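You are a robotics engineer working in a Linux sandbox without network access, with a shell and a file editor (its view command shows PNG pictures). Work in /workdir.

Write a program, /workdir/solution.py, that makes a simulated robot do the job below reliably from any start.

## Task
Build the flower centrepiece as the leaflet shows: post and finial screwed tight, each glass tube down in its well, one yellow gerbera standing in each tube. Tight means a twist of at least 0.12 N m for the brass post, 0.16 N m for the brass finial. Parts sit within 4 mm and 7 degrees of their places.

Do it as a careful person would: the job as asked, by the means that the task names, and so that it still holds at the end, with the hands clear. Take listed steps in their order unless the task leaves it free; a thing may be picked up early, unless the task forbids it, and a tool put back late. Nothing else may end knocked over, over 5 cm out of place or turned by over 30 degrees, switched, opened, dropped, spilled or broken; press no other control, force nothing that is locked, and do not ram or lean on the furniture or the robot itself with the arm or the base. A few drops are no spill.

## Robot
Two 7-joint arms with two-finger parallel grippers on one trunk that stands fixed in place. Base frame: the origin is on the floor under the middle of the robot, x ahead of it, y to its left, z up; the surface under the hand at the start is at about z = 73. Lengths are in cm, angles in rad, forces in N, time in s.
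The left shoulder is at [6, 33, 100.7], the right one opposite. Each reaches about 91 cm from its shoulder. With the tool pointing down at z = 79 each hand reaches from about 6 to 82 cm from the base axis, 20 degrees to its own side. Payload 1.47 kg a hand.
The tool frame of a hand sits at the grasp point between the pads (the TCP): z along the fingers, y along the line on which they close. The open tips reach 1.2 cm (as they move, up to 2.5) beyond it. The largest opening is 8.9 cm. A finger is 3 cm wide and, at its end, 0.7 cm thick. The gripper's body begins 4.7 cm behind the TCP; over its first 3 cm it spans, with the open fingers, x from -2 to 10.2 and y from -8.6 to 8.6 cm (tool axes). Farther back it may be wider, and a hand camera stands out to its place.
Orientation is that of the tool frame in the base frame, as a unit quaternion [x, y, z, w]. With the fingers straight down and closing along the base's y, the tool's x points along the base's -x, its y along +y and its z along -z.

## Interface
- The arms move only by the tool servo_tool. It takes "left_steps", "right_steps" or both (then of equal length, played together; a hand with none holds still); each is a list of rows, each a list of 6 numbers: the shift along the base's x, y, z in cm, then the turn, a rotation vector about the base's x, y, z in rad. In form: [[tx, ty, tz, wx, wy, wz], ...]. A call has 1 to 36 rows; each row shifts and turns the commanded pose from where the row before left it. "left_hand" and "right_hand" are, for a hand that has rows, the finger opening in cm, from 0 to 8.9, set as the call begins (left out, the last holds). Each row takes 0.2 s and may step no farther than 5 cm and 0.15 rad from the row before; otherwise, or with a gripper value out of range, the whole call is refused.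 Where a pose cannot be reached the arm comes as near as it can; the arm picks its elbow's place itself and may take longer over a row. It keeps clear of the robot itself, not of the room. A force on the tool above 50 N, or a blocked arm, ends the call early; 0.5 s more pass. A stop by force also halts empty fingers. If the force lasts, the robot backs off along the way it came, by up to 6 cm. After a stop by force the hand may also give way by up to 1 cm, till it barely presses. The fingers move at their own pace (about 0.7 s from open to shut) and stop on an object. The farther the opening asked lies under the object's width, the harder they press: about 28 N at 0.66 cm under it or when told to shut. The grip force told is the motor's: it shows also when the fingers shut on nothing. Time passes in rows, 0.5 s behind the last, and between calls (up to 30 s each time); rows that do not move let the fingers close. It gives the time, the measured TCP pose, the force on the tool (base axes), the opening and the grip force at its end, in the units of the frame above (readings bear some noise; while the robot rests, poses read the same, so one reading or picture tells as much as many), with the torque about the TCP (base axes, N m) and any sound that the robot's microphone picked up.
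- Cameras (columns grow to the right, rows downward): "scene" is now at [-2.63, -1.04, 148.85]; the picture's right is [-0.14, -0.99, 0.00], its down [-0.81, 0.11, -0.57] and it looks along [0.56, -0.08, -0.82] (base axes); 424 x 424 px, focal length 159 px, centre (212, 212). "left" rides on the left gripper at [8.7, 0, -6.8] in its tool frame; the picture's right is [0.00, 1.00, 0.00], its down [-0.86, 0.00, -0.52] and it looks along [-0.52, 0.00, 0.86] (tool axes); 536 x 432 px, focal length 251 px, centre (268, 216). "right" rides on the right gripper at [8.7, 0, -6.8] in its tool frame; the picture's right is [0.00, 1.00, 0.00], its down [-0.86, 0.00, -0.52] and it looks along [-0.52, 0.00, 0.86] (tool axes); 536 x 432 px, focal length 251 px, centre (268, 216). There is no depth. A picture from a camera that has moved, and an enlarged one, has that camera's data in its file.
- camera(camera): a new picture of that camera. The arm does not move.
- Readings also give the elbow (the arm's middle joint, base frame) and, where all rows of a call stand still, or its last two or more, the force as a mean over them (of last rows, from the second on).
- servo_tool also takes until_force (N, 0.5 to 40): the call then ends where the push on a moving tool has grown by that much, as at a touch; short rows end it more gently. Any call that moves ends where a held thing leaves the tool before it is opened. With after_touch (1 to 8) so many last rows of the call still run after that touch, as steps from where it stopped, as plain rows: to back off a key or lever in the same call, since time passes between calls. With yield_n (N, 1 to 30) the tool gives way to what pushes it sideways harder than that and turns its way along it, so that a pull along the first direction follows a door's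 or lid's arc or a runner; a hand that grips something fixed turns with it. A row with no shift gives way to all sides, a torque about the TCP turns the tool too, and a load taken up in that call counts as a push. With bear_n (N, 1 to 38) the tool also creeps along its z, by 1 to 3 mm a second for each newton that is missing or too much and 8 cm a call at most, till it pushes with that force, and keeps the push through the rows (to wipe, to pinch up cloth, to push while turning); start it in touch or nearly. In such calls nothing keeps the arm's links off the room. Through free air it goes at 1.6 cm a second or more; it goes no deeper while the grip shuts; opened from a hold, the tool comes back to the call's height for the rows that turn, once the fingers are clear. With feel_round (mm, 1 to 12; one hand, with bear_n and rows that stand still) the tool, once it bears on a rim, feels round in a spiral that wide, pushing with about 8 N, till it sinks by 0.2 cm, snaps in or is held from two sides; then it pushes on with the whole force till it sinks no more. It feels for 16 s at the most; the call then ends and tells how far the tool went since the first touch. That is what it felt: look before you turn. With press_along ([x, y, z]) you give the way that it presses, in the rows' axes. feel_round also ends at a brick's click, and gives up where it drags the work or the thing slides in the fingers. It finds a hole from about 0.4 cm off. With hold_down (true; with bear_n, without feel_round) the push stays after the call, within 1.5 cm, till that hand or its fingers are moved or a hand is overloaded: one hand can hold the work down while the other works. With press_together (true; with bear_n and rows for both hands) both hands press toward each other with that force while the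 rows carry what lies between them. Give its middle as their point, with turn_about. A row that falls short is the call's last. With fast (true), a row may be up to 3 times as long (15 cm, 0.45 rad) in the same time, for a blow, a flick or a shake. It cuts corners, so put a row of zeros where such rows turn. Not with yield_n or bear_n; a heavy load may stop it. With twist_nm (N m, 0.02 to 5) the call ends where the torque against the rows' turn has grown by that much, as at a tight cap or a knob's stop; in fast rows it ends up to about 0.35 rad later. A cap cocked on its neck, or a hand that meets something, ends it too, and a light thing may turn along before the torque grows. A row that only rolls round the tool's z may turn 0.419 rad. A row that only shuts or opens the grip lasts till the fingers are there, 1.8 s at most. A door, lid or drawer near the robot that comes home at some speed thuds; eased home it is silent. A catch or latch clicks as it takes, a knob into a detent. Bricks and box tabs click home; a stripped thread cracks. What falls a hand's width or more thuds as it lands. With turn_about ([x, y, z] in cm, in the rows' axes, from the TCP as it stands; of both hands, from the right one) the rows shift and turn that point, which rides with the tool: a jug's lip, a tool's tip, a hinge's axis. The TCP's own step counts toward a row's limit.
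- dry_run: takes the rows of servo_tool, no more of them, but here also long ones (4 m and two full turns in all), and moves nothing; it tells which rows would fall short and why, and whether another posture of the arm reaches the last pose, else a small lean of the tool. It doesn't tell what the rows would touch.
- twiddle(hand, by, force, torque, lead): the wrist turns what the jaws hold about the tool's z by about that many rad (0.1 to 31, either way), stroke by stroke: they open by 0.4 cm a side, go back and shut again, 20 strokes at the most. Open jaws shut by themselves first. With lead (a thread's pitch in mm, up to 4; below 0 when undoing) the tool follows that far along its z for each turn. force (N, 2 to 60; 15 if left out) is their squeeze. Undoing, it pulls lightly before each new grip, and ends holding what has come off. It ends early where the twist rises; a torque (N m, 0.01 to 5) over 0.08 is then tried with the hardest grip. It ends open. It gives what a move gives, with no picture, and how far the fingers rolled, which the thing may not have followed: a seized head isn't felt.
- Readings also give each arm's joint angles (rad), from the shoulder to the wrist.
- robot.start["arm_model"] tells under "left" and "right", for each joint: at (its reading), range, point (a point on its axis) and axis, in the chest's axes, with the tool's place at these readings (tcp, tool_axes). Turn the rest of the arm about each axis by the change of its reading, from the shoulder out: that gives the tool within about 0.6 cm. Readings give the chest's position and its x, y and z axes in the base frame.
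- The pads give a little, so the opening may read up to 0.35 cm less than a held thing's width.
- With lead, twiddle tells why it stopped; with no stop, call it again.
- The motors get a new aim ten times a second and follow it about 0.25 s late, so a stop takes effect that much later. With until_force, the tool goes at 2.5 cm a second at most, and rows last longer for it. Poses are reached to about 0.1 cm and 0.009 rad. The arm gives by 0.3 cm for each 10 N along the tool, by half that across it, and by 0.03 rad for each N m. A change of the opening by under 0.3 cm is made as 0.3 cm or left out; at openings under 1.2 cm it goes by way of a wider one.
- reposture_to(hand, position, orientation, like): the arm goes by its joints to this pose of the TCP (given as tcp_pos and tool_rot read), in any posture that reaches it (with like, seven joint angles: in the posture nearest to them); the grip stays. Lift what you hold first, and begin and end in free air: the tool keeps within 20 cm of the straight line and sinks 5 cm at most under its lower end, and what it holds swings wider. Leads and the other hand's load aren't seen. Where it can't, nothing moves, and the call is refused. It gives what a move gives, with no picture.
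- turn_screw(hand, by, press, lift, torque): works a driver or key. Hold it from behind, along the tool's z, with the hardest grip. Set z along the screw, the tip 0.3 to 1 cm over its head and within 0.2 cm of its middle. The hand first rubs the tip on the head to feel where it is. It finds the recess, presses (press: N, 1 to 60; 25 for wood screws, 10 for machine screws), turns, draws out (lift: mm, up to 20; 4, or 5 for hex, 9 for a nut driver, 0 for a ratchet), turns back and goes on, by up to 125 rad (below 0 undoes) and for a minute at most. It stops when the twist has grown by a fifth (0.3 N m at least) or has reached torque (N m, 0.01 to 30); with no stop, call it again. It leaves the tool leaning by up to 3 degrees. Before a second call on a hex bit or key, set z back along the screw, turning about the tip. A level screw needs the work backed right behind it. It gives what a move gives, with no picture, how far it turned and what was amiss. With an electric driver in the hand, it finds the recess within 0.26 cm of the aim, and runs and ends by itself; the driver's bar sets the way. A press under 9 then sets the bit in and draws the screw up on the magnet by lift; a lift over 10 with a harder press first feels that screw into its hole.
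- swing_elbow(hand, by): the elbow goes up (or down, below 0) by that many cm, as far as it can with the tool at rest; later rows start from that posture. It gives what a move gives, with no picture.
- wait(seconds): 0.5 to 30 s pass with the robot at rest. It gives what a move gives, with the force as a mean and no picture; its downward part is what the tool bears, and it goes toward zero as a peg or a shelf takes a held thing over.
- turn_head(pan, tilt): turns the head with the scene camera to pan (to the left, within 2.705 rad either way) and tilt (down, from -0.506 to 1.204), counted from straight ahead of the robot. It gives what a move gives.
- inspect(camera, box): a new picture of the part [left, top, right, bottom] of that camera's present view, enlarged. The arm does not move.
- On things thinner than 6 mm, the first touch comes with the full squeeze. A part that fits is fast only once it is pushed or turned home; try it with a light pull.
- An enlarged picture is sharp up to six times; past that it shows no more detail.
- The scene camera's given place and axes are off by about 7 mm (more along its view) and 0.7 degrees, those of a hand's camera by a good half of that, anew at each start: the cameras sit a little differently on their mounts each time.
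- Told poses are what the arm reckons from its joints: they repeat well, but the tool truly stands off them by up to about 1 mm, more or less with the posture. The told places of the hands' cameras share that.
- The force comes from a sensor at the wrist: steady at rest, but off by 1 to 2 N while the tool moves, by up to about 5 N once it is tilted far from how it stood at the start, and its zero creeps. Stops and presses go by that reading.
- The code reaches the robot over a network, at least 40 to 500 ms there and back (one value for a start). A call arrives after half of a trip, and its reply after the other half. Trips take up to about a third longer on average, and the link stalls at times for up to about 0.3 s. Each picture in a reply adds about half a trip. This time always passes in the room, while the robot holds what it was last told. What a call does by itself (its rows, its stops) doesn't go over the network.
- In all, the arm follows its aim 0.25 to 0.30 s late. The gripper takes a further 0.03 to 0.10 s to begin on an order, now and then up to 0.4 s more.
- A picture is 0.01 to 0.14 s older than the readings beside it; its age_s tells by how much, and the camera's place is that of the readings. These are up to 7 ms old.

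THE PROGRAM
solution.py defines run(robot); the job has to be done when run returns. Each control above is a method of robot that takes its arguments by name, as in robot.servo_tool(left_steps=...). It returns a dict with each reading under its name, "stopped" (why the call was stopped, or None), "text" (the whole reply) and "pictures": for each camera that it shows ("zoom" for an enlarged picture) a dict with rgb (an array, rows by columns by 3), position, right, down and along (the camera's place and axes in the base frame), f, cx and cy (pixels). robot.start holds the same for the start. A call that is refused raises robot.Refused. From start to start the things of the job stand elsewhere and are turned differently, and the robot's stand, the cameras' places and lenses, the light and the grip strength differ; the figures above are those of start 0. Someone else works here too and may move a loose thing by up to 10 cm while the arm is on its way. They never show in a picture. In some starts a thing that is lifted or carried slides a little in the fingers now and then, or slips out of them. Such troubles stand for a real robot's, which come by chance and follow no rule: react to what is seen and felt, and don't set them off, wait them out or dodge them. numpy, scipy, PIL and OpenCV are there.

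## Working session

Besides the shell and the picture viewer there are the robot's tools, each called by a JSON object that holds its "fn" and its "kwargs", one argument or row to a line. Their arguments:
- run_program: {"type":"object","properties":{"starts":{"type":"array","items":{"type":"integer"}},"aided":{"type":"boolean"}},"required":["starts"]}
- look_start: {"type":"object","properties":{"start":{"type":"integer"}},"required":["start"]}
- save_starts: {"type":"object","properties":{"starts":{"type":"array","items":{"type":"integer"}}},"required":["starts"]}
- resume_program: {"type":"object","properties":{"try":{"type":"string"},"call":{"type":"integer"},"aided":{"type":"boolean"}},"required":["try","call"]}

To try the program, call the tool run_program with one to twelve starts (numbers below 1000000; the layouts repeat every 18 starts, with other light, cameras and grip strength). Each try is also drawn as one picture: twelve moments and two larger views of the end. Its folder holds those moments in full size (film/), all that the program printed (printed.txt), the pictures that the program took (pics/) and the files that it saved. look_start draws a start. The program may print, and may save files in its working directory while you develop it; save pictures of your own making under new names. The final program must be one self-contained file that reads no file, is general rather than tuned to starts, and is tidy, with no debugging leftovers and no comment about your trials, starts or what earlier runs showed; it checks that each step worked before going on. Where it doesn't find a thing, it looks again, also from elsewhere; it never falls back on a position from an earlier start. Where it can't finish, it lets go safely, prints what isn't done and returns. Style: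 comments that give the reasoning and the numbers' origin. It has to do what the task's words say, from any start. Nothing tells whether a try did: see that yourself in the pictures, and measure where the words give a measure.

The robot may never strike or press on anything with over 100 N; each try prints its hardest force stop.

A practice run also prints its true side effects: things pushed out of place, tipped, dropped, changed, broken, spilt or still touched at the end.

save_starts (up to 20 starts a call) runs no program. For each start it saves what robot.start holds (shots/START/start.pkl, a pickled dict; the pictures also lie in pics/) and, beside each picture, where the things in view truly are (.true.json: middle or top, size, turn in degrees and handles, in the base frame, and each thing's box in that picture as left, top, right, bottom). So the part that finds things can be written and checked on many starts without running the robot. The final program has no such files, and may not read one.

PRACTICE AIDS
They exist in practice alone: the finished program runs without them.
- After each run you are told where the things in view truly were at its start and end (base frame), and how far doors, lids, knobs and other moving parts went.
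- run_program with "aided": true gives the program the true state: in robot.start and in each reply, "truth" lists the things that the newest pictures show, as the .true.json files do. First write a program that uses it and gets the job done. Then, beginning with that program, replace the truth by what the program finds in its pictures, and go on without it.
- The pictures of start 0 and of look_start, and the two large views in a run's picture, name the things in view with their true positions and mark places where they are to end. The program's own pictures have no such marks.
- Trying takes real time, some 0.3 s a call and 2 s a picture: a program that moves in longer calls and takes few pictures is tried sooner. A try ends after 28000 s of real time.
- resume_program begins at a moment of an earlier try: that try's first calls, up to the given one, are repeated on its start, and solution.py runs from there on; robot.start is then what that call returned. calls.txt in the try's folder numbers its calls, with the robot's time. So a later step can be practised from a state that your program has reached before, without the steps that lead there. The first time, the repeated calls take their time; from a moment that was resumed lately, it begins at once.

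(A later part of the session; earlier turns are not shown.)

```bash
cd /workdir; cat src/p8*.py
```

```text
# --- The job ------------------------------------------------------------------

# Twists in N m, as the wrist feels them.  The post's thread stiffens to about 0.21 and then meets a stop.
# It must go right onto that stop, or the finial would turn it on, and the holder's rings with it.
FIRST_TWIST = 0.05
UNDOING_TWIST = 0.15  # more than a finial takes that barely binds, less than the post under it
FULL_TWIST = {"post": 0.27, "finial": 0.3}  # about twice the task's least
LEAST_TWIST = {"post": 0.12, "finial": 0.16}
TWIST_NOISE = 0.015
LIGHT_GRIP = 8.0  # N; enough to run a free part, too little to drag a tight one back as the fingers return
MOST_LEAN, LEAN_NOISE = 7.0, 1.0  # of a flower: the task's limit, and what its measure may be off
PITCH = 1.0  # mm; both threads
ATTEMPTS, MOST_SETBACKS = 5, 20  # in a row, and in all


class Job(Worker):
    """The leaflet's steps."""

    surveyed = checked = False

    def upright_places(self, load, base, axis=UP):
        return [(abs(yaw) / 200, tipped(load.standing(base, yaw), base, axis), None)
                for yaw in np.arange(-120.0, 121.0, 15.0)]

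    def seat(self, places, mouth):
        """Lower the right hand's load into its place, which it begins to enter at the mouth's height."""
        arm = self.right
        self.travel(arm, places(arm.load), legs=2)
        self.see_foot(arm)
        pose = arm.nearest(places(arm.load))
        placed = arm.load.at(pose)
        arm.go(shifted(pose, (mouth + 1.2 - placed.base[2]) * placed.axis), step=2.0)
        arm.settle()
        # A light touch stops at a chamfer, a steady push takes it past, and feeling round finds a missed hole.
        push = {"bear_n": 7.0, "press_along": [0.0, 0.0, -1.0]}
        for aid in (None, push, dict(push, feel_round=3.0), push):
            if aid:
                arm.servo([STILL] * 5, **aid)
                arm.rebase()
                note("feel", len(aid), (arm.tcp - pose[:3]).round(2), arm.force)
            if not aid or arm.tcp[2] - pose[2] > 0.25:
                touched = arm.move(shifted(arm.pose, (pose[2] - 0.6 - arm.pose[2]) * placed.axis), 0.4, until_force=4.0)
                arm.rest()
                note("seat", bool(touched), (arm.tcp - pose[:3]).round(2), arm.force)
            arm.check_load()
            if arm.tcp[2] - pose[2] < 0.25:
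                break
        # A part that has slid in the fingers bears early.  It is safe to let go once it is well past the mouth.
        if not touched or not -0.3 < arm.tcp[2] - pose[2] < 0.7 * (mouth - placed.base[2]):
            raise Setback(f"the {placed.name} does not go into its place")
        self.let_go(arm)

    def put_on(self, kind, places, mouth):
        self.fetch(self.right, kind, places)
        self.seat(places, mouth)
        self.scene.stacked += 1
        if kind is Holder:
            self.scene.foot.twist = 0.0
        self.right.rise(6.0)

    def put_post(self):
        self.put_on(Post, lambda load: self.upright_places(load, self.scene.foot.seated(Post).base), FOOT_STUD_TOP)

    def put_holder(self):
        def places(load):
            foot = self.scene.foot
            aligned = foot.angle - load.at(load.standing(foot.base, 0.0)).angle + 72.0 * np.arange(5)
            return [(abs(wrap(yaw)) / 200, load.standing(at_height(foot.base, POST_TOP), yaw), None) for yaw in aligned]

        self.put_on(Holder, places, STUD_TOP)
        self.align_holder()

    def put_finial(self):
        self.put_on(Finial, lambda load: self.upright_places(load, self.scene.foot.seated(Finial).base), STUD_TOP)

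    def come_onto(self, part, tips):
        """Bring the open fingers down round a part of the stack, with their tips at this height."""
        arm, scene = self.right, self.scene
        opening = opening_for(part)

        def goals():
            point = at_height(scene.foot.base, tips + tip_length(2 * part.radius))
            return [(abs(yaw) / 100, pose_at(point, yaw), None) for yaw in (0.0, 30.0, -30.0, 60.0, -60.0)]

        self.travel(arm, goals(), opening, legs=2)
        self.see_foot(arm)
        goal = arm.nearest(goals())
        arm.go(shifted(goal, 5.5 * UP), opening=opening)
        arm.go(shifted(goal, 0.8 * UP), until_force=6.0)
        arm.settle()
        arm.go(goal, step=0.4, until_force=6.0)

    def lift_off(self, part):
        self.right.grip(opening_for(part))
        self.right.rise(6.0)

    def twiddle(self, by, twist):
        """Turn what is between the right fingers by so many rad; returns whether the twist was reached first."""
        arm = self.right
        reply = arm.update(self.robot.twiddle(hand=arm.side, by=by, force=LIGHT_GRIP, torque=twist,
                                              lead=float(np.copysign(PITCH, by))))
        arm.rebase()
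        note("twiddle", by, twist, reply["stopped"], reply.get("fingers rolled"), arm.pose.round(2))
        return "rose to the torque" in (reply["stopped"] or "")

    def run_down(self, part):
        """Run a part down its thread, some 25 to 40 rad, till it begins to bind."""
        if not any(self.twiddle(31.0, FIRST_TWIST) for _ in range(5)):
            self.lift_off(part)
            raise Setback(f"the {part.name} does not take on its thread")

    def wrench(self, part):
        """Turn a part on with the hardest grip, in small steps; returns the twist that was felt twice at rest."""
        arm = self.right
        if not arm.chain.follow(arm.joints, between(arm.pose, turned_by(arm.pose, -95.0), 1.0)):
            arm.go(turned_by(arm.pose, 100.0), opening=opening_for(part))
        arm.rest()
        zero, felt = arm.torque[2], []
        if abs(arm.grip(0.0) - 2 * part.radius) > 0.45:
            self.lift_off(part)
            raise Setback(f"the {part.name} is not between the fingers")
        # The thread binds within 45 degrees.  A weak grip slips before the full twist, and bites anew every 30.
        while len(felt) < 30 and sum(one > FULL_TWIST[part.name] for one in felt) < 2:
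            arm.go(turned_by(arm.pose, -3.0))
            arm.rest()
            felt.append(arm.torque[2] - zero)
        note("wrench", np.round(felt, 2), arm.force)
        self.lift_off(part)
        return sorted(felt)[-2]

    def tighten(self, part, tips):
        """Wrench a part till its twist is known to be over the task's least."""
        for _ in range(3):
            self.come_onto(part, tips)
            self.run_down(part)
            if self.wrench(part) > LEAST_TWIST[part.name] + TWIST_NOISE:
                return
        raise Setback(f"the {part.name} does not come tight")

    def tighten_post(self):
        self.tighten(Post, FOOT_TOP + 3.0)
        self.scene.fast = 1

    def turn_rings(self, part, tips, by):
        """Turn the holder by so many degrees, with the fingers on its hub or on the finial that clamps it."""
        self.come_onto(part, tips)
        self.right.grip(0.0)
        self.right.go(turned_by(self.right.pose, by))
        self.scene.foot.twist += by
        self.lift_off(part)

    def align_holder(self):
        """Turn the loose holder till its rings are over the wells."""
        for _ in range(3):
            twist = self.look_at_holder()
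            if abs(twist) < 1.0:
                return
            self.turn_rings(Holder, POST_TOP + RING_HEIGHT + 0.2, -twist)

    def ease_holder_back(self):
        """Undo what the finial's last turn has dragged the holder along, since that would tilt the tubes."""
        dragged = twist = self.look_at_holder()
        # The post gives way before the finial does.  It loses 0.006 N m a degree, and has 0.09 to spare.
        goal = min(dragged + 10.0, 0.0)
        for play in (0.0, 3.0, 6.0):  # the pads give a little before anything turns
            if twist > goal - 2.0:
                return
            self.turn_rings(Finial, HUB_TOP + 0.8, goal - twist + play)
            twist = self.look_at_holder()
        if twist < dragged + 1.0:  # the rings have stayed, so it was the finial after all
            self.tighten(Finial, HUB_TOP + 0.8)

    def tighten_finial(self):
        # The rings are checked while the finial barely binds: undoing it once it is tight would undo the post.
        for _ in range(3):
            self.come_onto(Finial, HUB_TOP + 1.1)
            self.run_down(Finial)
            self.lift_off(Finial)
            if abs(self.look_at_holder()) < 1.6:
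                break
            self.come_onto(Finial, HUB_TOP + 0.9)
            fast = self.twiddle(-1.5, UNDOING_TWIST)
            self.lift_off(Finial)
            if fast:
                break
            self.align_holder()
        self.tighten(Finial, HUB_TOP + 0.8)
        self.scene.fast = 3
        self.ease_holder_back()

    def look_at_holder(self):
        """Measure the foot and the holder on it from above; returns how far the rings are turned from the wells."""
        foot = self.scene.foot
        view = self.look(self.right, at_height(foot.base, POST_TOP), FOOT_R + 0.5)
        # The holder may have turned by more than a fit can follow: first find its dark spokes.
        brightness, hub = view.tones()[..., 2].copy(), at_height(foot.base, POST_TOP + RING_HEIGHT)
        foot.twist = min(np.arange(-36.0, 36.0, 4.0), key=lambda twist: np.nanmean(
            view.read(brightness, np.linspace(hub, five_places(hub, foot.angle + twist), 12)[4:8])))
        self.see_foot(self.right, view)
        return self.scene.foot.twist

    def put_tube(self):
        arm, scene = self.right, self.scene
        well = min(set(range(5)) - scene.tubes)

        def places(load):
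            tube = scene.foot.tube(well)
            return self.upright_places(load, tube.base, tube.axis)

        self.fetch(arm, Tube, places)
        self.seat(places, POST_TOP + RING_HEIGHT)
        scene.tubes.add(well)
        arm.rise(6.0)
        self.see_tube(well, arm.photo(*scene.foot.tube(well).sight()))
        if well not in scene.tubes:
            raise Setback("the tube is not seen down in its well")

    def letting_down(self, pose, well):
        """The two poses by which the hand lays an upright stem onto its tube's rim, away from the other flowers.

        A stem that topples freely strikes the rim, and its end kicks out till it leans by 9 degrees.
        So it is leant half the way in the grip, and the rest of the way against one loosened finger.
        """
        tube, side = self.scene.foot.tube(well), tool_axes(*pose[3:])[:, 1]
        outward = unit(at_height(tube.base - self.scene.foot.base, 0.0))
        side = side * np.copysign(1.0, side @ outward)
        leant = tipped(pose, tube.at(TUBE_FLOOR), unit(tube.axis + np.radians(2.6) * unit(side + 0.7 * outward)))
        return leant, shifted(leant, 0.4 * side)

    def flower_places(self, load, wells):
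        """Poses with the stem upright and as deep in a tube as the fingers allow."""
        goals, obstacles = [], self.scene.obstacles(without=self.scene.loose)
        for rank, well in enumerate(wells):
            floor = self.scene.foot.tube(well).at(TUBE_FLOOR)
            for way in np.arange(-95.0, 16.0, 5.0):  # of the fingers; these keep the hand side on to the right camera
                pose = load.standing(floor, way + load.grip.turn)
                pose = shifted(pose, max(TUBE_TOP + 0.42 - hand_corners(pose, 0.0)[:16, 2].min(), 0.0) * UP)
                last = self.letting_down(pose, well)[1]
                leaving = [shifted(last, -back * fingers(last)) for back in (0.0, BACK_OFF / 2, BACK_OFF)]
                if hand_clears(leaving, load.grip.opening, obstacles, 0.2):
                    goals.append((3.0 * rank + abs(way + 40) / 80, pose, well))
        return goals

    def see_stem(self):
        """Measure how the flower sits in the left hand, from the side."""
        load, pose = self.left.load, self.left.measured()
        axes = tool_axes(*pose[3:])

        def held(change):
            axis = Rotation.from_rotvec([0.0, change[2], 0.0]).apply(load.axis)
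            return load.base + load.grip.height * (load.axis - axis) + [change[0], 0.0, change[1]], axis

        def shape(change):
            base, axis = held(change)
            return Flower(pose[:3] + axes @ base, axes @ axis).shape(load.grip.height - 3.0)

        view = self.right.photo(load.at(pose).at(5.0), 8.0)
        # A wide search finds a stem that has slid; a narrow one is not led astray by another stem behind it.
        reaches = (2.0, 1.0, 0.5, 0.25, 0.15)
        change, shares = max((fit([view], shape, np.zeros(3), [1.0, 0.6, 0.15], reaches[first:]) for first in range(3)),
                             key=lambda fitted: fitted[1].sum())
        note("stem", change.round(3), shares.round(2))
        if shares.mean() < 0.45:
            raise Setback("the stem is not to be seen under the left hand")
        load.base, load.axis = held(change)

    def plant(self, well, pose):
        """Lower the stem to its tube's floor, lay it onto the rim and draw the hand back."""
        arm = self.left
        arm.settle()
        arm.move(pose, step=0.5, until_force=4.0)
        note("plant", (arm.tcp - pose[:3]).round(2), pose.round(1), arm.force)
        arm.check_load()
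        if arm.tcp[2] - pose[2] > 2.5:
            raise Setback("the stem does not go into its tube")
        leant, aside = self.letting_down(arm.pose, well)
        arm.move(arm.unwrapped(leant), step=0.2, until_force=3.0)
        opening, arm.load = arm.load.grip.opening, None
        arm.grip(1.25)  # the least opening that the fingers go to directly
        arm.move(shifted(arm.pose, (aside - leant)[:3]), step=0.1)
        arm.grip(opening)
        self.scene.flowers[well] = self.scene.foot.flower(well)
        arm.go(shifted(arm.pose, -BACK_OFF * fingers(arm.pose)), step=1.0)

    def take_again(self, well, grip):
        """Take a planted stem anew and lift it upright; returns the pose to plant it at, or None for lack of room."""
        arm, scene, opening = self.left, self.scene, 3.6  # wide enough for a stem anywhere on the rim
        obstacles, flower = self.obstacles(arm), scene.flowers.pop(well)
        for turn, tip, height in itertools.product((0.0, -15.0, 15.0), (0.0, -6.0, 6.0), (11.9, 11.6)):
            # The fingers close on the tube's middle and sweep the stem upright between them.
            axes = tool_axes(arm.pose[3] + turn, arm.pose[4] + tip)
            aside = (flower.at(height) - scene.foot.tube(well).at(height)) @ axes[:, 1]
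            goal = arm.unwrapped(pose_of(flower.at(height) - axes @ [0.0, aside, grip.depth], axes))
            load, back = Load(flower, goal, grip), shifted(goal, -BACK_OFF * fingers(goal))
            path = between(arm.pose, back, 1.0) + between(back, goal, 1.0)
            places = hand_clears(path, opening, obstacles, 0.15) and self.flower_places(load, [well])
            if places:
                pose = min((arm.unwrapped(pose) for _, pose, _ in places), key=lambda pose: abs(pose[3] - goal[3]))
                track = arm.chain.follow(arm.joints, path + between(goal, pose, 1.0))
                if track and scene.can_part(arm, pose, track[-1], obstacles):
                    note("again", turn, tip, height, goal.round(1), pose.round(1))
                    arm.go(back, opening=opening)
                    arm.go(goal, step=1.0, until_force=4.0)
                    arm.grip(0.0)
                    arm.load = load
                    arm.go(shifted(pose, 0.4 * UP), step=0.3, until_force=8.0)
                    return pose
        scene.flowers[well] = flower
        return None

    def straighten(self, well, grip):
        """Measure a planted flower's lean, and plant it anew if its end has skidded."""
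        tube = self.scene.foot.tube(well)
        for tries_left in reversed(range(4)):
            views = [arm.photo(tube.at(TUBE_LENGTH + 2.0), 7.0) for arm in (self.left, self.right)]
            flower = self.scene.flowers[well] = leaning_flower(tube, views) or self.scene.foot.flower(well)
            pose = self.take_again(well, grip) if tries_left and flower.lean > MOST_LEAN - LEAN_NOISE else None
            if pose is None:
                return
            self.plant(well, pose)

    def put_flower(self):
        arm, scene = self.left, self.scene
        self.watch()
        self.see_foot(self.right)
        # The farthest tube comes first, so that the hand never reaches past a standing flower.
        empty = scene.tubes - set(scene.flowers)
        wells = sorted(empty, key=lambda well: -apart(scene.foot.tube(well).base, arm.shoulder))
        self.fetch(arm, Flower, lambda load: self.flower_places(load, wells[:1]))
        _, well = self.travel(arm, self.flower_places(arm.load, wells), legs=2)
        arm.settle()
        self.see_stem()
        grip, pose = arm.load.grip, arm.nearest(self.flower_places(arm.load, [well]))
        arm.go(shifted(pose, (arm.pose[2] - pose[2]) * UP))
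        arm.go(shifted(pose, (TUBE_TOP + 1.5 - arm.load.at(pose).base[2]) * UP), step=2.0)
        self.plant(well, pose)
        self.straighten(well, grip)
        self.home(arm)
        view = self.right.photo(scene.flowers[well].at(HEAD_AT), 6.0)
        if not has_flower(scene.foot.tube(well), [view]):
            raise Setback("the flower is not seen standing in its tube")

    def last_look(self):
        foot = self.scene.foot
        self.home(self.left)
        view = self.look(self.right, at_height(foot.base, WELL_BOTTOM + HEAD_AT), 11.0)
        if not all(has_flower(foot.tube(well), [view]) for well in range(5)):
            raise Setback("a tube has no flower standing in it")
        self.checked = True

    def clear_hands(self):
        """Put back what the hands hold and move them out of the way."""
        for arm in (self.left, self.right):
            arm.rest()
            arm.rebase()
            if arm.load and arm.holds():
                try:
                    self.set_down(arm, [(0.0, arm.load.taken_at, None)])
                except Setback:  # it slipped on the way, or its old place is out of reach
                    if arm.holds():
                        self.set_down(arm, self.resting_places(arm, arm.load))
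            arm.load = None
            self.home(arm)

    def to_do(self):
        """The names and the methods of the steps that are left, in the leaflet's order."""
        scene = self.scene
        steps = [(scene.stacked < 1, "post on the foot", self.put_post),
                 (scene.fast < 1, "post tight", self.tighten_post),
                 (scene.stacked < 2, "holder on the post", self.put_holder),
                 (scene.stacked < 3, "finial on the post", self.put_finial),
                 (scene.fast < 3, "finial tight", self.tighten_finial)]
        steps += [(len(scene.tubes) < count, f"tube {count}", self.put_tube) for count in range(1, 6)]
        steps += [(len(scene.flowers) < count, f"flower {count}", self.put_flower) for count in range(1, 6)]
        steps += [(not self.checked, "last look", self.last_look)]
        return [(name, step) for left, name, step in steps if left]

    def build(self):
        in_a_row = setbacks = 0
        while self.to_do() and in_a_row < ATTEMPTS and setbacks < MOST_SETBACKS:
            try:
                if not self.surveyed:
                    self.clear_hands()
                    self.survey()
                    self.surveyed = True
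                note("STEP", self.to_do()[0][0])
                _, step = self.to_do()[0]
                step()
                in_a_row = 0
            except (Setback, self.robot.Refused) as setback:
                print(f"Setback: {setback}.")
                in_a_row, setbacks, self.surveyed = in_a_row + 1, setbacks + 1, False
        for _ in range(2):
            with contextlib.suppress(Setback, self.robot.Refused):
                self.clear_hands()
        left = [name for name, _ in self.to_do()]
        left += [f"a flower upright (it leans by {flower.lean:.0f} degrees)"
                 for flower in self.scene.flowers.values() if flower.lean > MOST_LEAN]
        print(f"Not done: {', '.join(left)}." if left else "The centrepiece is built.")


def note(*words):
    pass


def run(robot):
    Job(robot).build()
```

```bash
cd /workdir; cat t34.py t23.py devrun.py drops.py lg.sh sm.sh solution.py | head -300
```

```text
from t23 import *
job=jobat('runs/065_start88',730); sc=job.scene
th=sc.of_kind(Tube)[0]; print(th.base,th.axis)
for arm in (job.right,job.left):
    ob=job.obstacles(arm,[th])
    for ts in (True,False):
        G=grips_for(th,ts); out=[]
        for c,g in G:
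            p=grip_pose(th,g); r=hand_room(p,g.opening,ob)
            if r>MARGIN:
                w=sc.way(arm,p,g.opening,ob)
                out.append((round(r,2),np.round(g,1).tolist()[:4],p.round(0)[3:5].tolist(),w is not None))
        print(arm.side,ts,len(G),len(out),sum(o[-1] for o in out),out[:6])
c=sc.clutter; k=(c[:,0]>60)&(abs(c[:,1]+22)<16)
xs=np.unique(c[k,0].round(1)); 
for y in np.unique(c[k,1].round(1))[::2]:
    print('%6.1f'%y,' '.join('%3d'%(max(c[k&(abs(c[:,0]-x)<.1)&(abs(c[:,1]-y)<.1),2],default=73)-73) for x in xs))
print('      ',' '.join('%3d'%x for x in xs))
get,D=runviews('065_start88'); ims=[get(i).rgb[:,:,::-1] for i in (23,24,25,26)]
cv2.imwrite('view/a.png',np.vstack([np.hstack([cv2.resize(i,(536,432)) for i in ims[:2]]),np.hstack([cv2.resize(i,(536,432)) for i in ims[2:]])]))
from off import *
import main,re
def jobat(run,n):
    S=pickle.loads(pickle.load(open(run+'/snaps.pkl','rb'))[n])
    class R: pass
    r=R(); r.start=S['start']; job=Job(r); job.__dict__.update(S['job'])
    for a in(job.left,job.right): a.__dict__.update(S['arms'][a.side])
    return job
if __name__=='__main__':
  orig=Scene.way_up
  for run in sorted(glob.glob('runs/042*')+glob.glob('runs/048*')):
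    log=open(run+'/log.txt').read(); out=[]
    for n,k in re.findall(r'#(\d+) t\d+ v\d+ STEP flower (\d)',log):
        if k not in "345": continue
        try: job=jobat(run,int(n))
        except Exception as e: continue
        sc,arm=job.scene,job.left
        if not sc.of_kind(Flower): continue
        wells = sorted(sc.tubes - sc.flowers, key=lambda well: -apart(sc.foot.tube(well).base, arm.shoulder))
        th=job.in_order(Flower)[0]; res=[]
        for f in (lambda *a:True,orig):
            Scene.way_up=f
            g=sc.choose_grip(arm,th,grips_for(th,True),lambda load: job.flower_places(load,wells[:1]),job.obstacles(arm,[th]))
            if g is None: res.append('None'); continue
            res.append('%.1f/%d/%d/%d'%(g.height,g.turn,g.lean,g.roll))
        out.append(k+':'+(res[0] if res[0]==res[1] else res[0]+'->'+res[1]))
    print(run[5:],' '.join(out),flush=True)
"""Development wrapper: logs notes, views and (when aided) the truth."""
import sys,pickle,traceback,time; sys.path.insert(0,'/workdir')
import main, numpy as np
np.set_printoptions(precision=2,suppress=True,linewidth=200)
class Spy:
    def __init__(s,r): s.r=r; s.start=r.start; s.Refused=r.Refused; s.n=0; s.truth=r.start.get('truth',[]); s.t=0
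    def __getattr__(s,k):
        f=getattr(s.r,k)
        def g(**kw):
            s.n+=1; rep=f(**kw); s.t=rep.get('time',s.t); s.last=rep
            if rep.get('truth'): s.truth=rep['truth']
            txt=rep.get('text','')
            extra=[l for l in txt.split('\n') if l and not l.startswith(('time','left_','right_','chest','head pan','truth','It is shown')) and not (l.startswith('stops so far') and not rep.get('stopped')) and 'joints allow' not in l and 'changed by as much' not in l]
            if k not in('camera','inspect') and extra and 'every row is in reach' not in txt: print('   #%d %s: %s'%(s.n,k,' | '.join(extra)[:400]),file=LOG,flush=True)
            return rep
        return g
def run(robot,hook=None,resume=None,attempts=None):
    global LOG
    LOG=open('log.txt','w'); spy=Spy(robot); views=[]
    KEY={'tube':'glass','flower':'gerbera'}
    def tr(name,p):
        c=[t for t in spy.truth if KEY.get(name,name) in t['name'] and 'stand' not in t['name'] and 'rest' not in t['name']]
        if not c: return ''
        t=min(c,key=lambda t:np.linalg.norm(np.array(t['centre'])-p)); return 'TRUE %s yaw %s tilt %s z %s'%(t['centre'],t['yaw'],t['tilt'],t['foot_top_z'])
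    def note(*w):
        x=''
        if w[0]=='see': x=tr(w[1],w[2]+w[3]*{'flower':8.2,'tube':5,'post':4}.get(w[1],0))
        if w[0] in('examine','ends') and w[1] is not None: x=tr({'examine':'finial','ends':'tube'}[w[0]],w[1])
        if w[0]=='head' and job.scene.foot and spy.truth and not job.left.load and job.surveyed:
            x=' '.join('(%.1f,%.1f t%d)'%(*(np.array(t['centre'][:2])-job.scene.foot.base[:2]),t['tilt']) for t in spy.truth if 'gerbera' in t['name'] and t['tilt']<45)
        if w[0]=='lean': x=tr('flower',w[3])
        if w[0]=='foot': x=tr('foot',w[1])
        if w[0] in('seat','plant','set down','feel','stem') :
            a=job.left if w[0] in('plant','stem') else job.right
            if a.load:
                th=a.load.at(a.measured()); x='est %s '%th.middle+tr(th.name,th.middle)
        if w[0]=='STEP':
            snaps[spy.n]=pickle.dumps(dict(start=spy.start,job={k:v for k,v in job.__dict__.items() if k not in('robot','left','right') and not callable(v)},arms={a.side:{k:v for k,v in a.__dict__.items() if k!='robot'} for a in(job.left,job.right)}))
            pickle.dump(snaps,open('snaps.pkl','wb'))
        print('#%d t%.0f v%d'%(spy.n,spy.t,len(views)),*w,x,file=LOG,flush=True)
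    main.note=note
    def pr(*w): print(*w); note('PRINT',*w)
    main.print=pr
    init=main.View.__init__
    def vinit(v,pic,arm):
        init(v,pic,arm); views.append(dict(call=spy.n,side=arm.side,gap=v.gap,told_place=v.told_place,told_axes=v.told_axes,focal=v.focal,centre=v.centre,pose=arm.pose.copy()))
    main.View.__init__=vinit
    snaps={}
    if resume:
        import glob; S=pickle.loads(pickle.load(open(sorted(glob.glob('/workdir/runs/%s*/snaps.pkl'%resume[0]))[-1],'rb'))[resume[1]]); spy.start=S['start']; spy.n=resume[1]
    job=main.Job(spy)
    if resume:
        job.__dict__.update(S['job'])
        for a in(job.left,job.right): a.__dict__.update(S['arms'][a.side])
        if isinstance(job.scene.flowers,set): job.scene.flowers={w:job.scene.foot.flower(w) for w in job.scene.flowers}
    if attempts: main.ATTEMPTS=attempts
    if hook: hook(job,spy,note)
    try: job.build()
    except Exception: traceback.print_exc(); traceback.print_exc(file=LOG)
    finally:
        if spy.truth:
            try: report(robot,job)
            except Exception: traceback.print_exc(file=LOG)
        pickle.dump(dict(views=views,cal={a.side:(a.mount,a.white) for a in(job.left,job.right)},scene=job.scene,table=job.table),open('views.pkl','wb'))
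        print('calls',spy.n,'pictures',len(views),'time %.0f'%spy.t,'cpu %.0f'%time.process_time())

def report(robot,job):
    T=robot.camera(camera='right')['truth']+robot.camera(camera='scene')['truth']
    seen=[]
    for t in T:
        if any(k in t['name'] for k in('foot','holder','glass','gerbera','post','finial')) and not any(t['centre']==u['centre'] and t['name']==u['name'] for u in seen): seen.append(t)
    if not seen: return
    F=[t for t in seen if 'foot' in t['name']][0]; c=np.array(F['centre'][:2])
    print('END',' '.join('%s r%.1f z%.1f y%d t%d;'%(t['name'].split()[-1][:3],np.linalg.norm(np.array(t['centre'][:2])-c),t['centre'][2],(t['yaw']-F['yaw']+36)%72-36 if 'holder' in t['name'] else (t['yaw']-F['yaw']+180)%360-180,t['tilt']) for t in sorted(seen,key=lambda t:t['name'])),file=LOG,flush=True)
"""Dev experiments: drop things on purpose and let the program recover."""
import os,re,numpy as np, main
from main import *
def seed(): 
    m=re.search(r'start(\d+)',os.getcwd()); return int(m[1]) if m else int(abs(hash(os.getcwd()))%1000)
def drop(arm):
    arm.grip(min(arm.gap+1.5,OPEN)); arm.rest(1.0); arm.grip(0.0); arm.check_load()
def loop(kinds):
    def hook(job,spy,note):
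        rng=np.random.default_rng(int(spy.start['left_tcp_pos'][0]*1000)+int(spy.start['pictures']['left']['f']*100))
        def build():
            todo=list(kinds); fails=0
            while todo and fails<3:
                try:
                    if not job.surveyed:
                        job.clear_hands(); job.survey(); job.surveyed=True
                    kind=getattr(main,todo[0]); arm=job.right
                    note('STEP',todo[0])
                    keep=job.in_order(kind)
                    lying=[t for t in keep if not t.upright]
                    if kind is Tube and lying:
                        if not (job.stand(arm,lying[0]) or job.lay_open(arm,lying[0])): raise Setback('no room')
                        fails=0; continue
                    job.fetch(arm,kind,lambda load: job.upright_places(load,at_height(job.scene.foot.base,90.)))
                    todo.pop(0); fails=-1
                    if not todo: job.clear_hands(); break
                    arm.rise(rng.uniform(5,12))
                    arm.go(arm.pose+[0,0,0,0,rng.uniform(0,25),rng.uniform(-10,10)])
                    drop(arm)
                except Setback as e:
                    main.print('Setback',e); job.surveyed=False; fails+=1
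        job.build=build
    return hook
def inject(plan):
    """plan: list of (kind name, nth take of that kind, cm of path after which it drops)"""
    def hook(job,spy,note):
        count={}; state=dict(left=None)
        take=job.take
        def take2(arm,thing,*a,**k):
            ok=take(arm,thing,*a,**k)
            if ok:
                count[thing.name]=count.get(thing.name,0)+1
                state['left']=next((d for n,i,d in plan if n==thing.name and i==count[thing.name]),None)
            return ok
        job.take=take2
        go=Arm.go
        def go2(arm,goal,**o):
            if arm.load and state['left'] is not None:
                d=np.linalg.norm(goal[:3]-arm.pose[:3])
                if d>state['left']:
                    go(arm,arm.pose+(goal-arm.pose)*state['left']/d,**o); state['left']=None; note('DROP',arm.load.thing.name,arm.pose.round(1)); drop(arm)
                else: state['left']-=d
            go(arm,goal,**o)
        Arm.go=go2
    return hook
def random_plan(kinds,n):
    def hook(job,spy,note):
        rng=np.random.default_rng(int(spy.start['left_tcp_pos'][0]*1000)+int(spy.start['pictures']['left']['f']*100))
        plan=[]
        for k in rng.choice(kinds,n,replace=False):
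            k=k.rstrip('2')
            i={'post':rng.integers(1,3),'holder':1,'finial':1,'tube':rng.integers(1,6),'flower':rng.integers(1,6)}[k]
            plan.append((k,int(i),float(rng.choice([rng.uniform(2,10),rng.uniform(8,35)]))))
        note('PLAN',plan)
        inject(plan)(job,spy,note)
    return hook
#!/bin/bash
# usage: lg.sh run from to
f=/workdir/runs/$1/log.txt
sed -E "s/stopped in row [0-9]+ \((left|right) hand\): the force on the tool changed by as much as was asked; the commanded pose now lies on the row's line, as far along as the tool got/TOUCH/; s/np\.(False_|True_)/\1/g; s/array//g; s/np.float64//g; s/^#([0-9]+) t[0-9]+ /#\1 /; s/ +/ /g" $f | grep -v -E "servo_tool: *(TOUCH)?$" | awk -v a=${2:-0} -v b=${3:-99999} '{n=$1; sub("#","",n); if(n+0>=a && n+0<=b) print}' | cut -c1-${W:-170}
#!/bin/bash
# usage: sm.sh RUNPREFIX : one summary per try
for d in /workdir/runs/$1*/; do echo "== $d $(tail -n1 $d/printed.txt)"; grep -E "PRINT|^END|Error|out of reach" $d/log.txt | sed -E 's/stopped in row [0-9]+ //; s/; the commanded pose.*//; s/ y-?[0-9]+ t/ t/3g; s/ger r[0-9.]+ z82.[56] t/g/g; s/tub r(5.9|6.0|6.1) z79.0 t[01];/T/g' | cut -c1-${W:-220}; done
import sys; sys.path.insert(0,'/workdir')
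import devrun, drops
def run(robot): devrun.run(robot, drops.random_plan(['post','holder','finial','tube','tube2','flower'],3), attempts=3)
```

```bash
cd /workdir; for s in 112 115; do echo == $s; W=200 ./lg.sh 067_start$s | grep -E "STEP|PRINT|DROP|survey|see holder|PLAN" | tail -14 | cut -c1-260; done; echo; W=200 ./lg.sh 067_start117 | grep -E "STEP|PRINT|DROP|PLAN|confirm|ends|lay open|see tube" | tail -40
```

```text
== 112
#432 v80 STEP holder on the post 
#437 v81 see holder [ 53.54 -47.13 73.12] [0. 0. 1.] 32.90646808118804 [0.81 0.81 0.9 0.73 0.69] TRUE [53.0, -47.0, 73.8] yaw 177.0 tilt 0 z [73.0, 74.6]
#442 v82 see holder [ 53.57 -47.16 73.1 ] [-0. 0. 1.] 32.76772368503053 [0.75 0.88 0.92 0.9 0.81] TRUE [53.0, -47.0, 73.8] yaw 177.0 tilt 0 z [73.0, 74.6]
#450 v82 DROP holder [ 50.9 -29.4 89.4 16.7 -0.1 -0. ] 
#453 v82 PRINT Setback: the holder slipped out of the fingers. 
#530 v105 survey [('flower', ([56.2, 11.5, 75.9]), False), ('flower', ([34.3, 9.9, 76. ]), False), ('flower', ([45.3, 10.7, 75.7]), False), ('flower', ([50.3, 17.3, 75.9]), False), ('flower', ([39.3, 
#530 v105 STEP holder on the post 
#533 v106 see holder [ 50.91 -29.36 74.61] [ 0.12 -0.19 0.97] 54.80641467859374 [0.79 0.94 0.9 0.88 0.83] TRUE [50.5, -29.7, 75.4] yaw -161.0 tilt 13 z [72.6, 78.2]
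#535 v106 PRINT Setback: there is no room to take the holder. 
#610 v129 survey [('flower', ([50.3, 17.3, 75.9]), False), ('flower', ([34.3, 9.9, 75.9]), False), ('flower', ([39.3, 16.5, 75.9]), False), ('flower', ([45.2, 10.8, 75.8]), False), ('flower', ([56.2, 
#610 v129 STEP holder on the post 
#613 v130 see holder [ 50.91 -29.36 74.62] [ 0.12 -0.19 0.97] 54.823374006523714 [0.83 0.92 0.85 0.9 0.83] TRUE [50.5, -29.7, 75.4] yaw -161.0 tilt 13 z [72.6, 78.2]
#615 v130 PRINT Setback: there is no room to take the holder. 
#619 v130 PRINT Not done: holder on the post, finial on the post, finial tight, tube 1, tube 2, tube 3, tube 4, tube 5, flower 1, flower 2, flower 3, flower 4, flower 5, last look. 
== 115
#284 v43 DROP holder [ 63.8 -42.6 89.5 3.7 0.1 0. ] 
#287 v43 PRINT Setback: the holder slipped out of the fingers. 
#364 v66 survey [('flower', ([57.7, 0.3, 75.9]), False), ('flower', ([46.8, 1.6, 75.9]), False), ('flower', ([68.6, -1.1, 75.9]), False), ('flower', ([63.9, 5.8, 75.8]), False), ('flower', ([53. , 7.1
#364 v66 STEP holder on the post 
#367 v67 see holder [ 63.81 -42.6 74.76] [-0.05 -0.25 0.97] 6.413333755612913 [0.85 0.94 0.77 0.85 0.88] TRUE [64.3, -42.8, 75.5] yaw 6.0 tilt 15 z [72.3, 78.7]
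#389 v70 see holder [ 63.81 -42.59 74.75] [-0.05 -0.25 0.97] 6.4691279347044555 [0.83 0.94 0.88 0.88 0.92] TRUE [64.3, -42.8, 75.5] yaw 6.0 tilt 15 z [72.3, 78.7]
#405 v72 DROP tube [ 69.3 -30.1 90.9 0. -0. -0. ] 
#408 v72 PRINT Setback: the tube slipped out of the fingers. 
#485 v95 survey [('flower', ([46.8, 1.6, 75.8]), False), ('flower', ([63.9, 5.8, 75.9]), False), ('flower', ([53. , 7.1, 75.9]), False), ('flower', ([68.6, -1. , 75.9]), False), ('flower', ([57.7, 0.3
#485 v95 STEP holder on the post 
#488 v96 see holder [ 63.82 -42.6 74.76] [-0.05 -0.25 0.97] 6.429652083325533 [0.88 0.94 0.81 0.85 0.9 ] TRUE [64.3, -42.8, 75.5] yaw 6.0 tilt 15 z [72.3, 78.7]
#513 v99 see holder [ 63.81 -42.62 74.76] [-0.05 -0.25 0.97] 6.445568918560988 [0.88 0.94 0.83 0.85 0.9 ] TRUE [64.3, -42.8, 75.5] yaw 6.0 tilt 15 z [72.3, 78.7]
#515 v99 PRINT Setback: there is no room to take the holder. 
#519 v99 PRINT Not done: holder on the post, finial on the post, finial tight, tube 1, tube 2, tube 3, tube 4, tube 5, flower 1, flower 2, flower 3, flower 4, flower 5, last look. 

#874 v177 PRINT Setback: the tube slipped out of the fingers. 
#951 v199 confirm [ 32.28 -34.81 72.98] True 0.85 
#954 v200 confirm [ 31.25 -28.96 72.95] True 0.84 
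#958 v201 confirm [37.77 38.13 74.3 ] False 0.21 
#962 v202 confirm [ 79.27 -29.45 74.3 ] False 0.42 
#970 v203 ends [ 74.3 -29.1 74.3] [-1. 0.07 -0. ] [np.float32(0.51922417), 0.25] TRUE [52.1, -28.0, 75.0] yaw 6.0 tilt 84 z [72.7, 77.3]
#970 v203 STEP tube 3 
#973 v204 see tube [ 31.23 -28.93 72.94] [-0. 0. 1.] [0.83 0.83] TRUE [31.3, -28.9, 78.0] yaw -16.0 tilt 0 z [73.0, 83.0]
#977 v205 see tube [ 31.24 -28.93 72.98] [-0. 0. 1.] [0.6 0.75] TRUE [31.3, -28.9, 78.0] yaw -16.0 tilt 0 z [73.0, 83.0]
#998 v207 STEP tube 4 
#1001 v208 see tube [ 32.29 -34.79 72.96] [-0. 0. 1.] [0.88 0.85] TRUE [32.3, -34.8, 78.0] yaw -95.0 tilt 0 z [73.0, 83.0]
#1005 v209 see tube [ 32.29 -34.81 73.04] [-0. -0. 1.] [0.9 1. ] TRUE [32.3, -34.8, 78.0] yaw -95.0 tilt 0 z [73.0, 83.0]
#1013 v209 PRINT Setback: the tube slipped out of the fingers. 
#1088 v230 confirm [28.1 1.06 74.3 ] False 0.25 
#1092 v231 confirm [38.78 39.98 74.3 ] False 0.25 
#1097 v232 confirm [ 79.28 -29.34 74.3 ] False 0.42 
#1105 v233 ends [ 74.3 -29. 74.3] [-1. 0.07 0. ] [np.float32(0.47878504), 0.25] TRUE [52.1, -28.0, 75.0] yaw 6.0 tilt 84 z [72.7, 77.3]
#1109 v234 confirm [ 28.8 -46.29 74.3 ] False 0.28 
#1109 v234 STEP tube 4 
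#1114 v235 see tube [ 69.3 -28.66 74.3 ] [ 1. -0.07 0. ] [0.4] TRUE [52.1, -28.0, 75.0] yaw 6.0 tilt 84 z [72.7, 77.3]
#1120 v235 lay open right [(([ 60., -41., 74.]), 102), (([ 60., -45., 74.]), 97), (([ 55., -41., 74.]), 101), (([ 55., -45., 74.]), 96), (([ 52., -43., 74.]), 98), (([ 48., -41., 74.]), 99), (([ 48., 
#1124 v236 see tube [ 69.31 -28.64 74.3 ] [ 1. -0.07 -0. ] [0.42] TRUE [52.1, -28.0, 75.0] yaw 6.0 tilt 84 z [72.7, 77.3]
#1127 v236 lay open left [(([37., -4., 74.]), 153), (([35., -8., 74.]), 151), (([ 34., -12., 74.]), 146), (([ 36., -16., 74.]), 140), (([ 41., -40., 74.]), 99), (([37., -4., 74.]), -67), (([ 34., -12.
#1131 v237 see tube [ 69.31 -28.61 74.3 ] [ 1. -0.07 -0. ] [0.35] TRUE [52.1, -28.0, 75.0] yaw 6.0 tilt 84 z [72.7, 77.3]
#1134 v237 PRINT Setback: there is no room to take the tube. 
#1203 v258 confirm [ 45.53 -26.35 73.16] True 0.19 
#1207 v259 confirm [26.68 -4.3 74.3 ] False 0.54 
#1217 v261 ends [26.7 0.7 74.3] [ 0. 1. -0.] [np.float32(0.25687408), np.float32(0.19682169)] TRUE [46.6, -11.1, 79.0] yaw 24.0 tilt 0 z [74.0, 84.0]
#1221 v262 confirm [38.02 37.82 74.3 ] False 0.28 
#1226 v263 confirm [ 81.56 -29.52 74.3 ] False 0.5 
#1234 v264 ends [ 76.6 -29.2 74.3] [-1. 0.07 0. ] [np.float32(0.4862709), 0.25] TRUE [52.1, -28.0, 75.0] yaw 6.0 tilt 84 z [72.7, 77.3]
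#1238 v265 confirm [ 28.82 -46.28 74.3 ] False 0.22 
#1238 v265 STEP tube 4 
#1243 v266 see tube [ 71.57 -29.3 74.3 ] [ 1. -0.02 0. ] [0.42] TRUE [52.1, -28.0, 75.0] yaw 6.0 tilt 84 z [72.7, 77.3]
#1249 v266 lay open right [(([ 60., -41., 74.]), 102), (([ 60., -45., 74.]), 97), (([ 55., -41., 74.]), 101), (([ 55., -45., 74.]), 96), (([ 52., -43., 74.]), 98), (([ 48., -41., 74.]), 99), (([ 48., 
#1253 v267 see tube [ 71.34 -29.24 74.3 ] [ 1. -0.02 0. ] [0.42] TRUE [52.1, -28.0, 75.0] yaw 6.0 tilt 84 z [72.7, 77.3]
#1256 v267 lay open left [(([37., -4., 74.]), 153), (([35., -8., 74.]), 151), (([ 34., -12., 74.]), 146), (([ 36., -16., 74.]), 140), (([ 41., -40., 74.]), 99), (([37., -4., 74.]), -67), (([ 34., -12.
#1260 v268 see tube [ 71.34 -29.24 74.3 ] [ 1. -0.02 0. ] [0.38] TRUE [52.1, -28.0, 75.0] yaw 6.0 tilt 84 z [72.7, 77.3]
#1263 v268 PRINT Setback: there is no room to take the tube. 
#1267 v268 PRINT Not done: tube 4, tube 5, flower 1, flower 2, flower 3, flower 4, flower 5, last look. 
```

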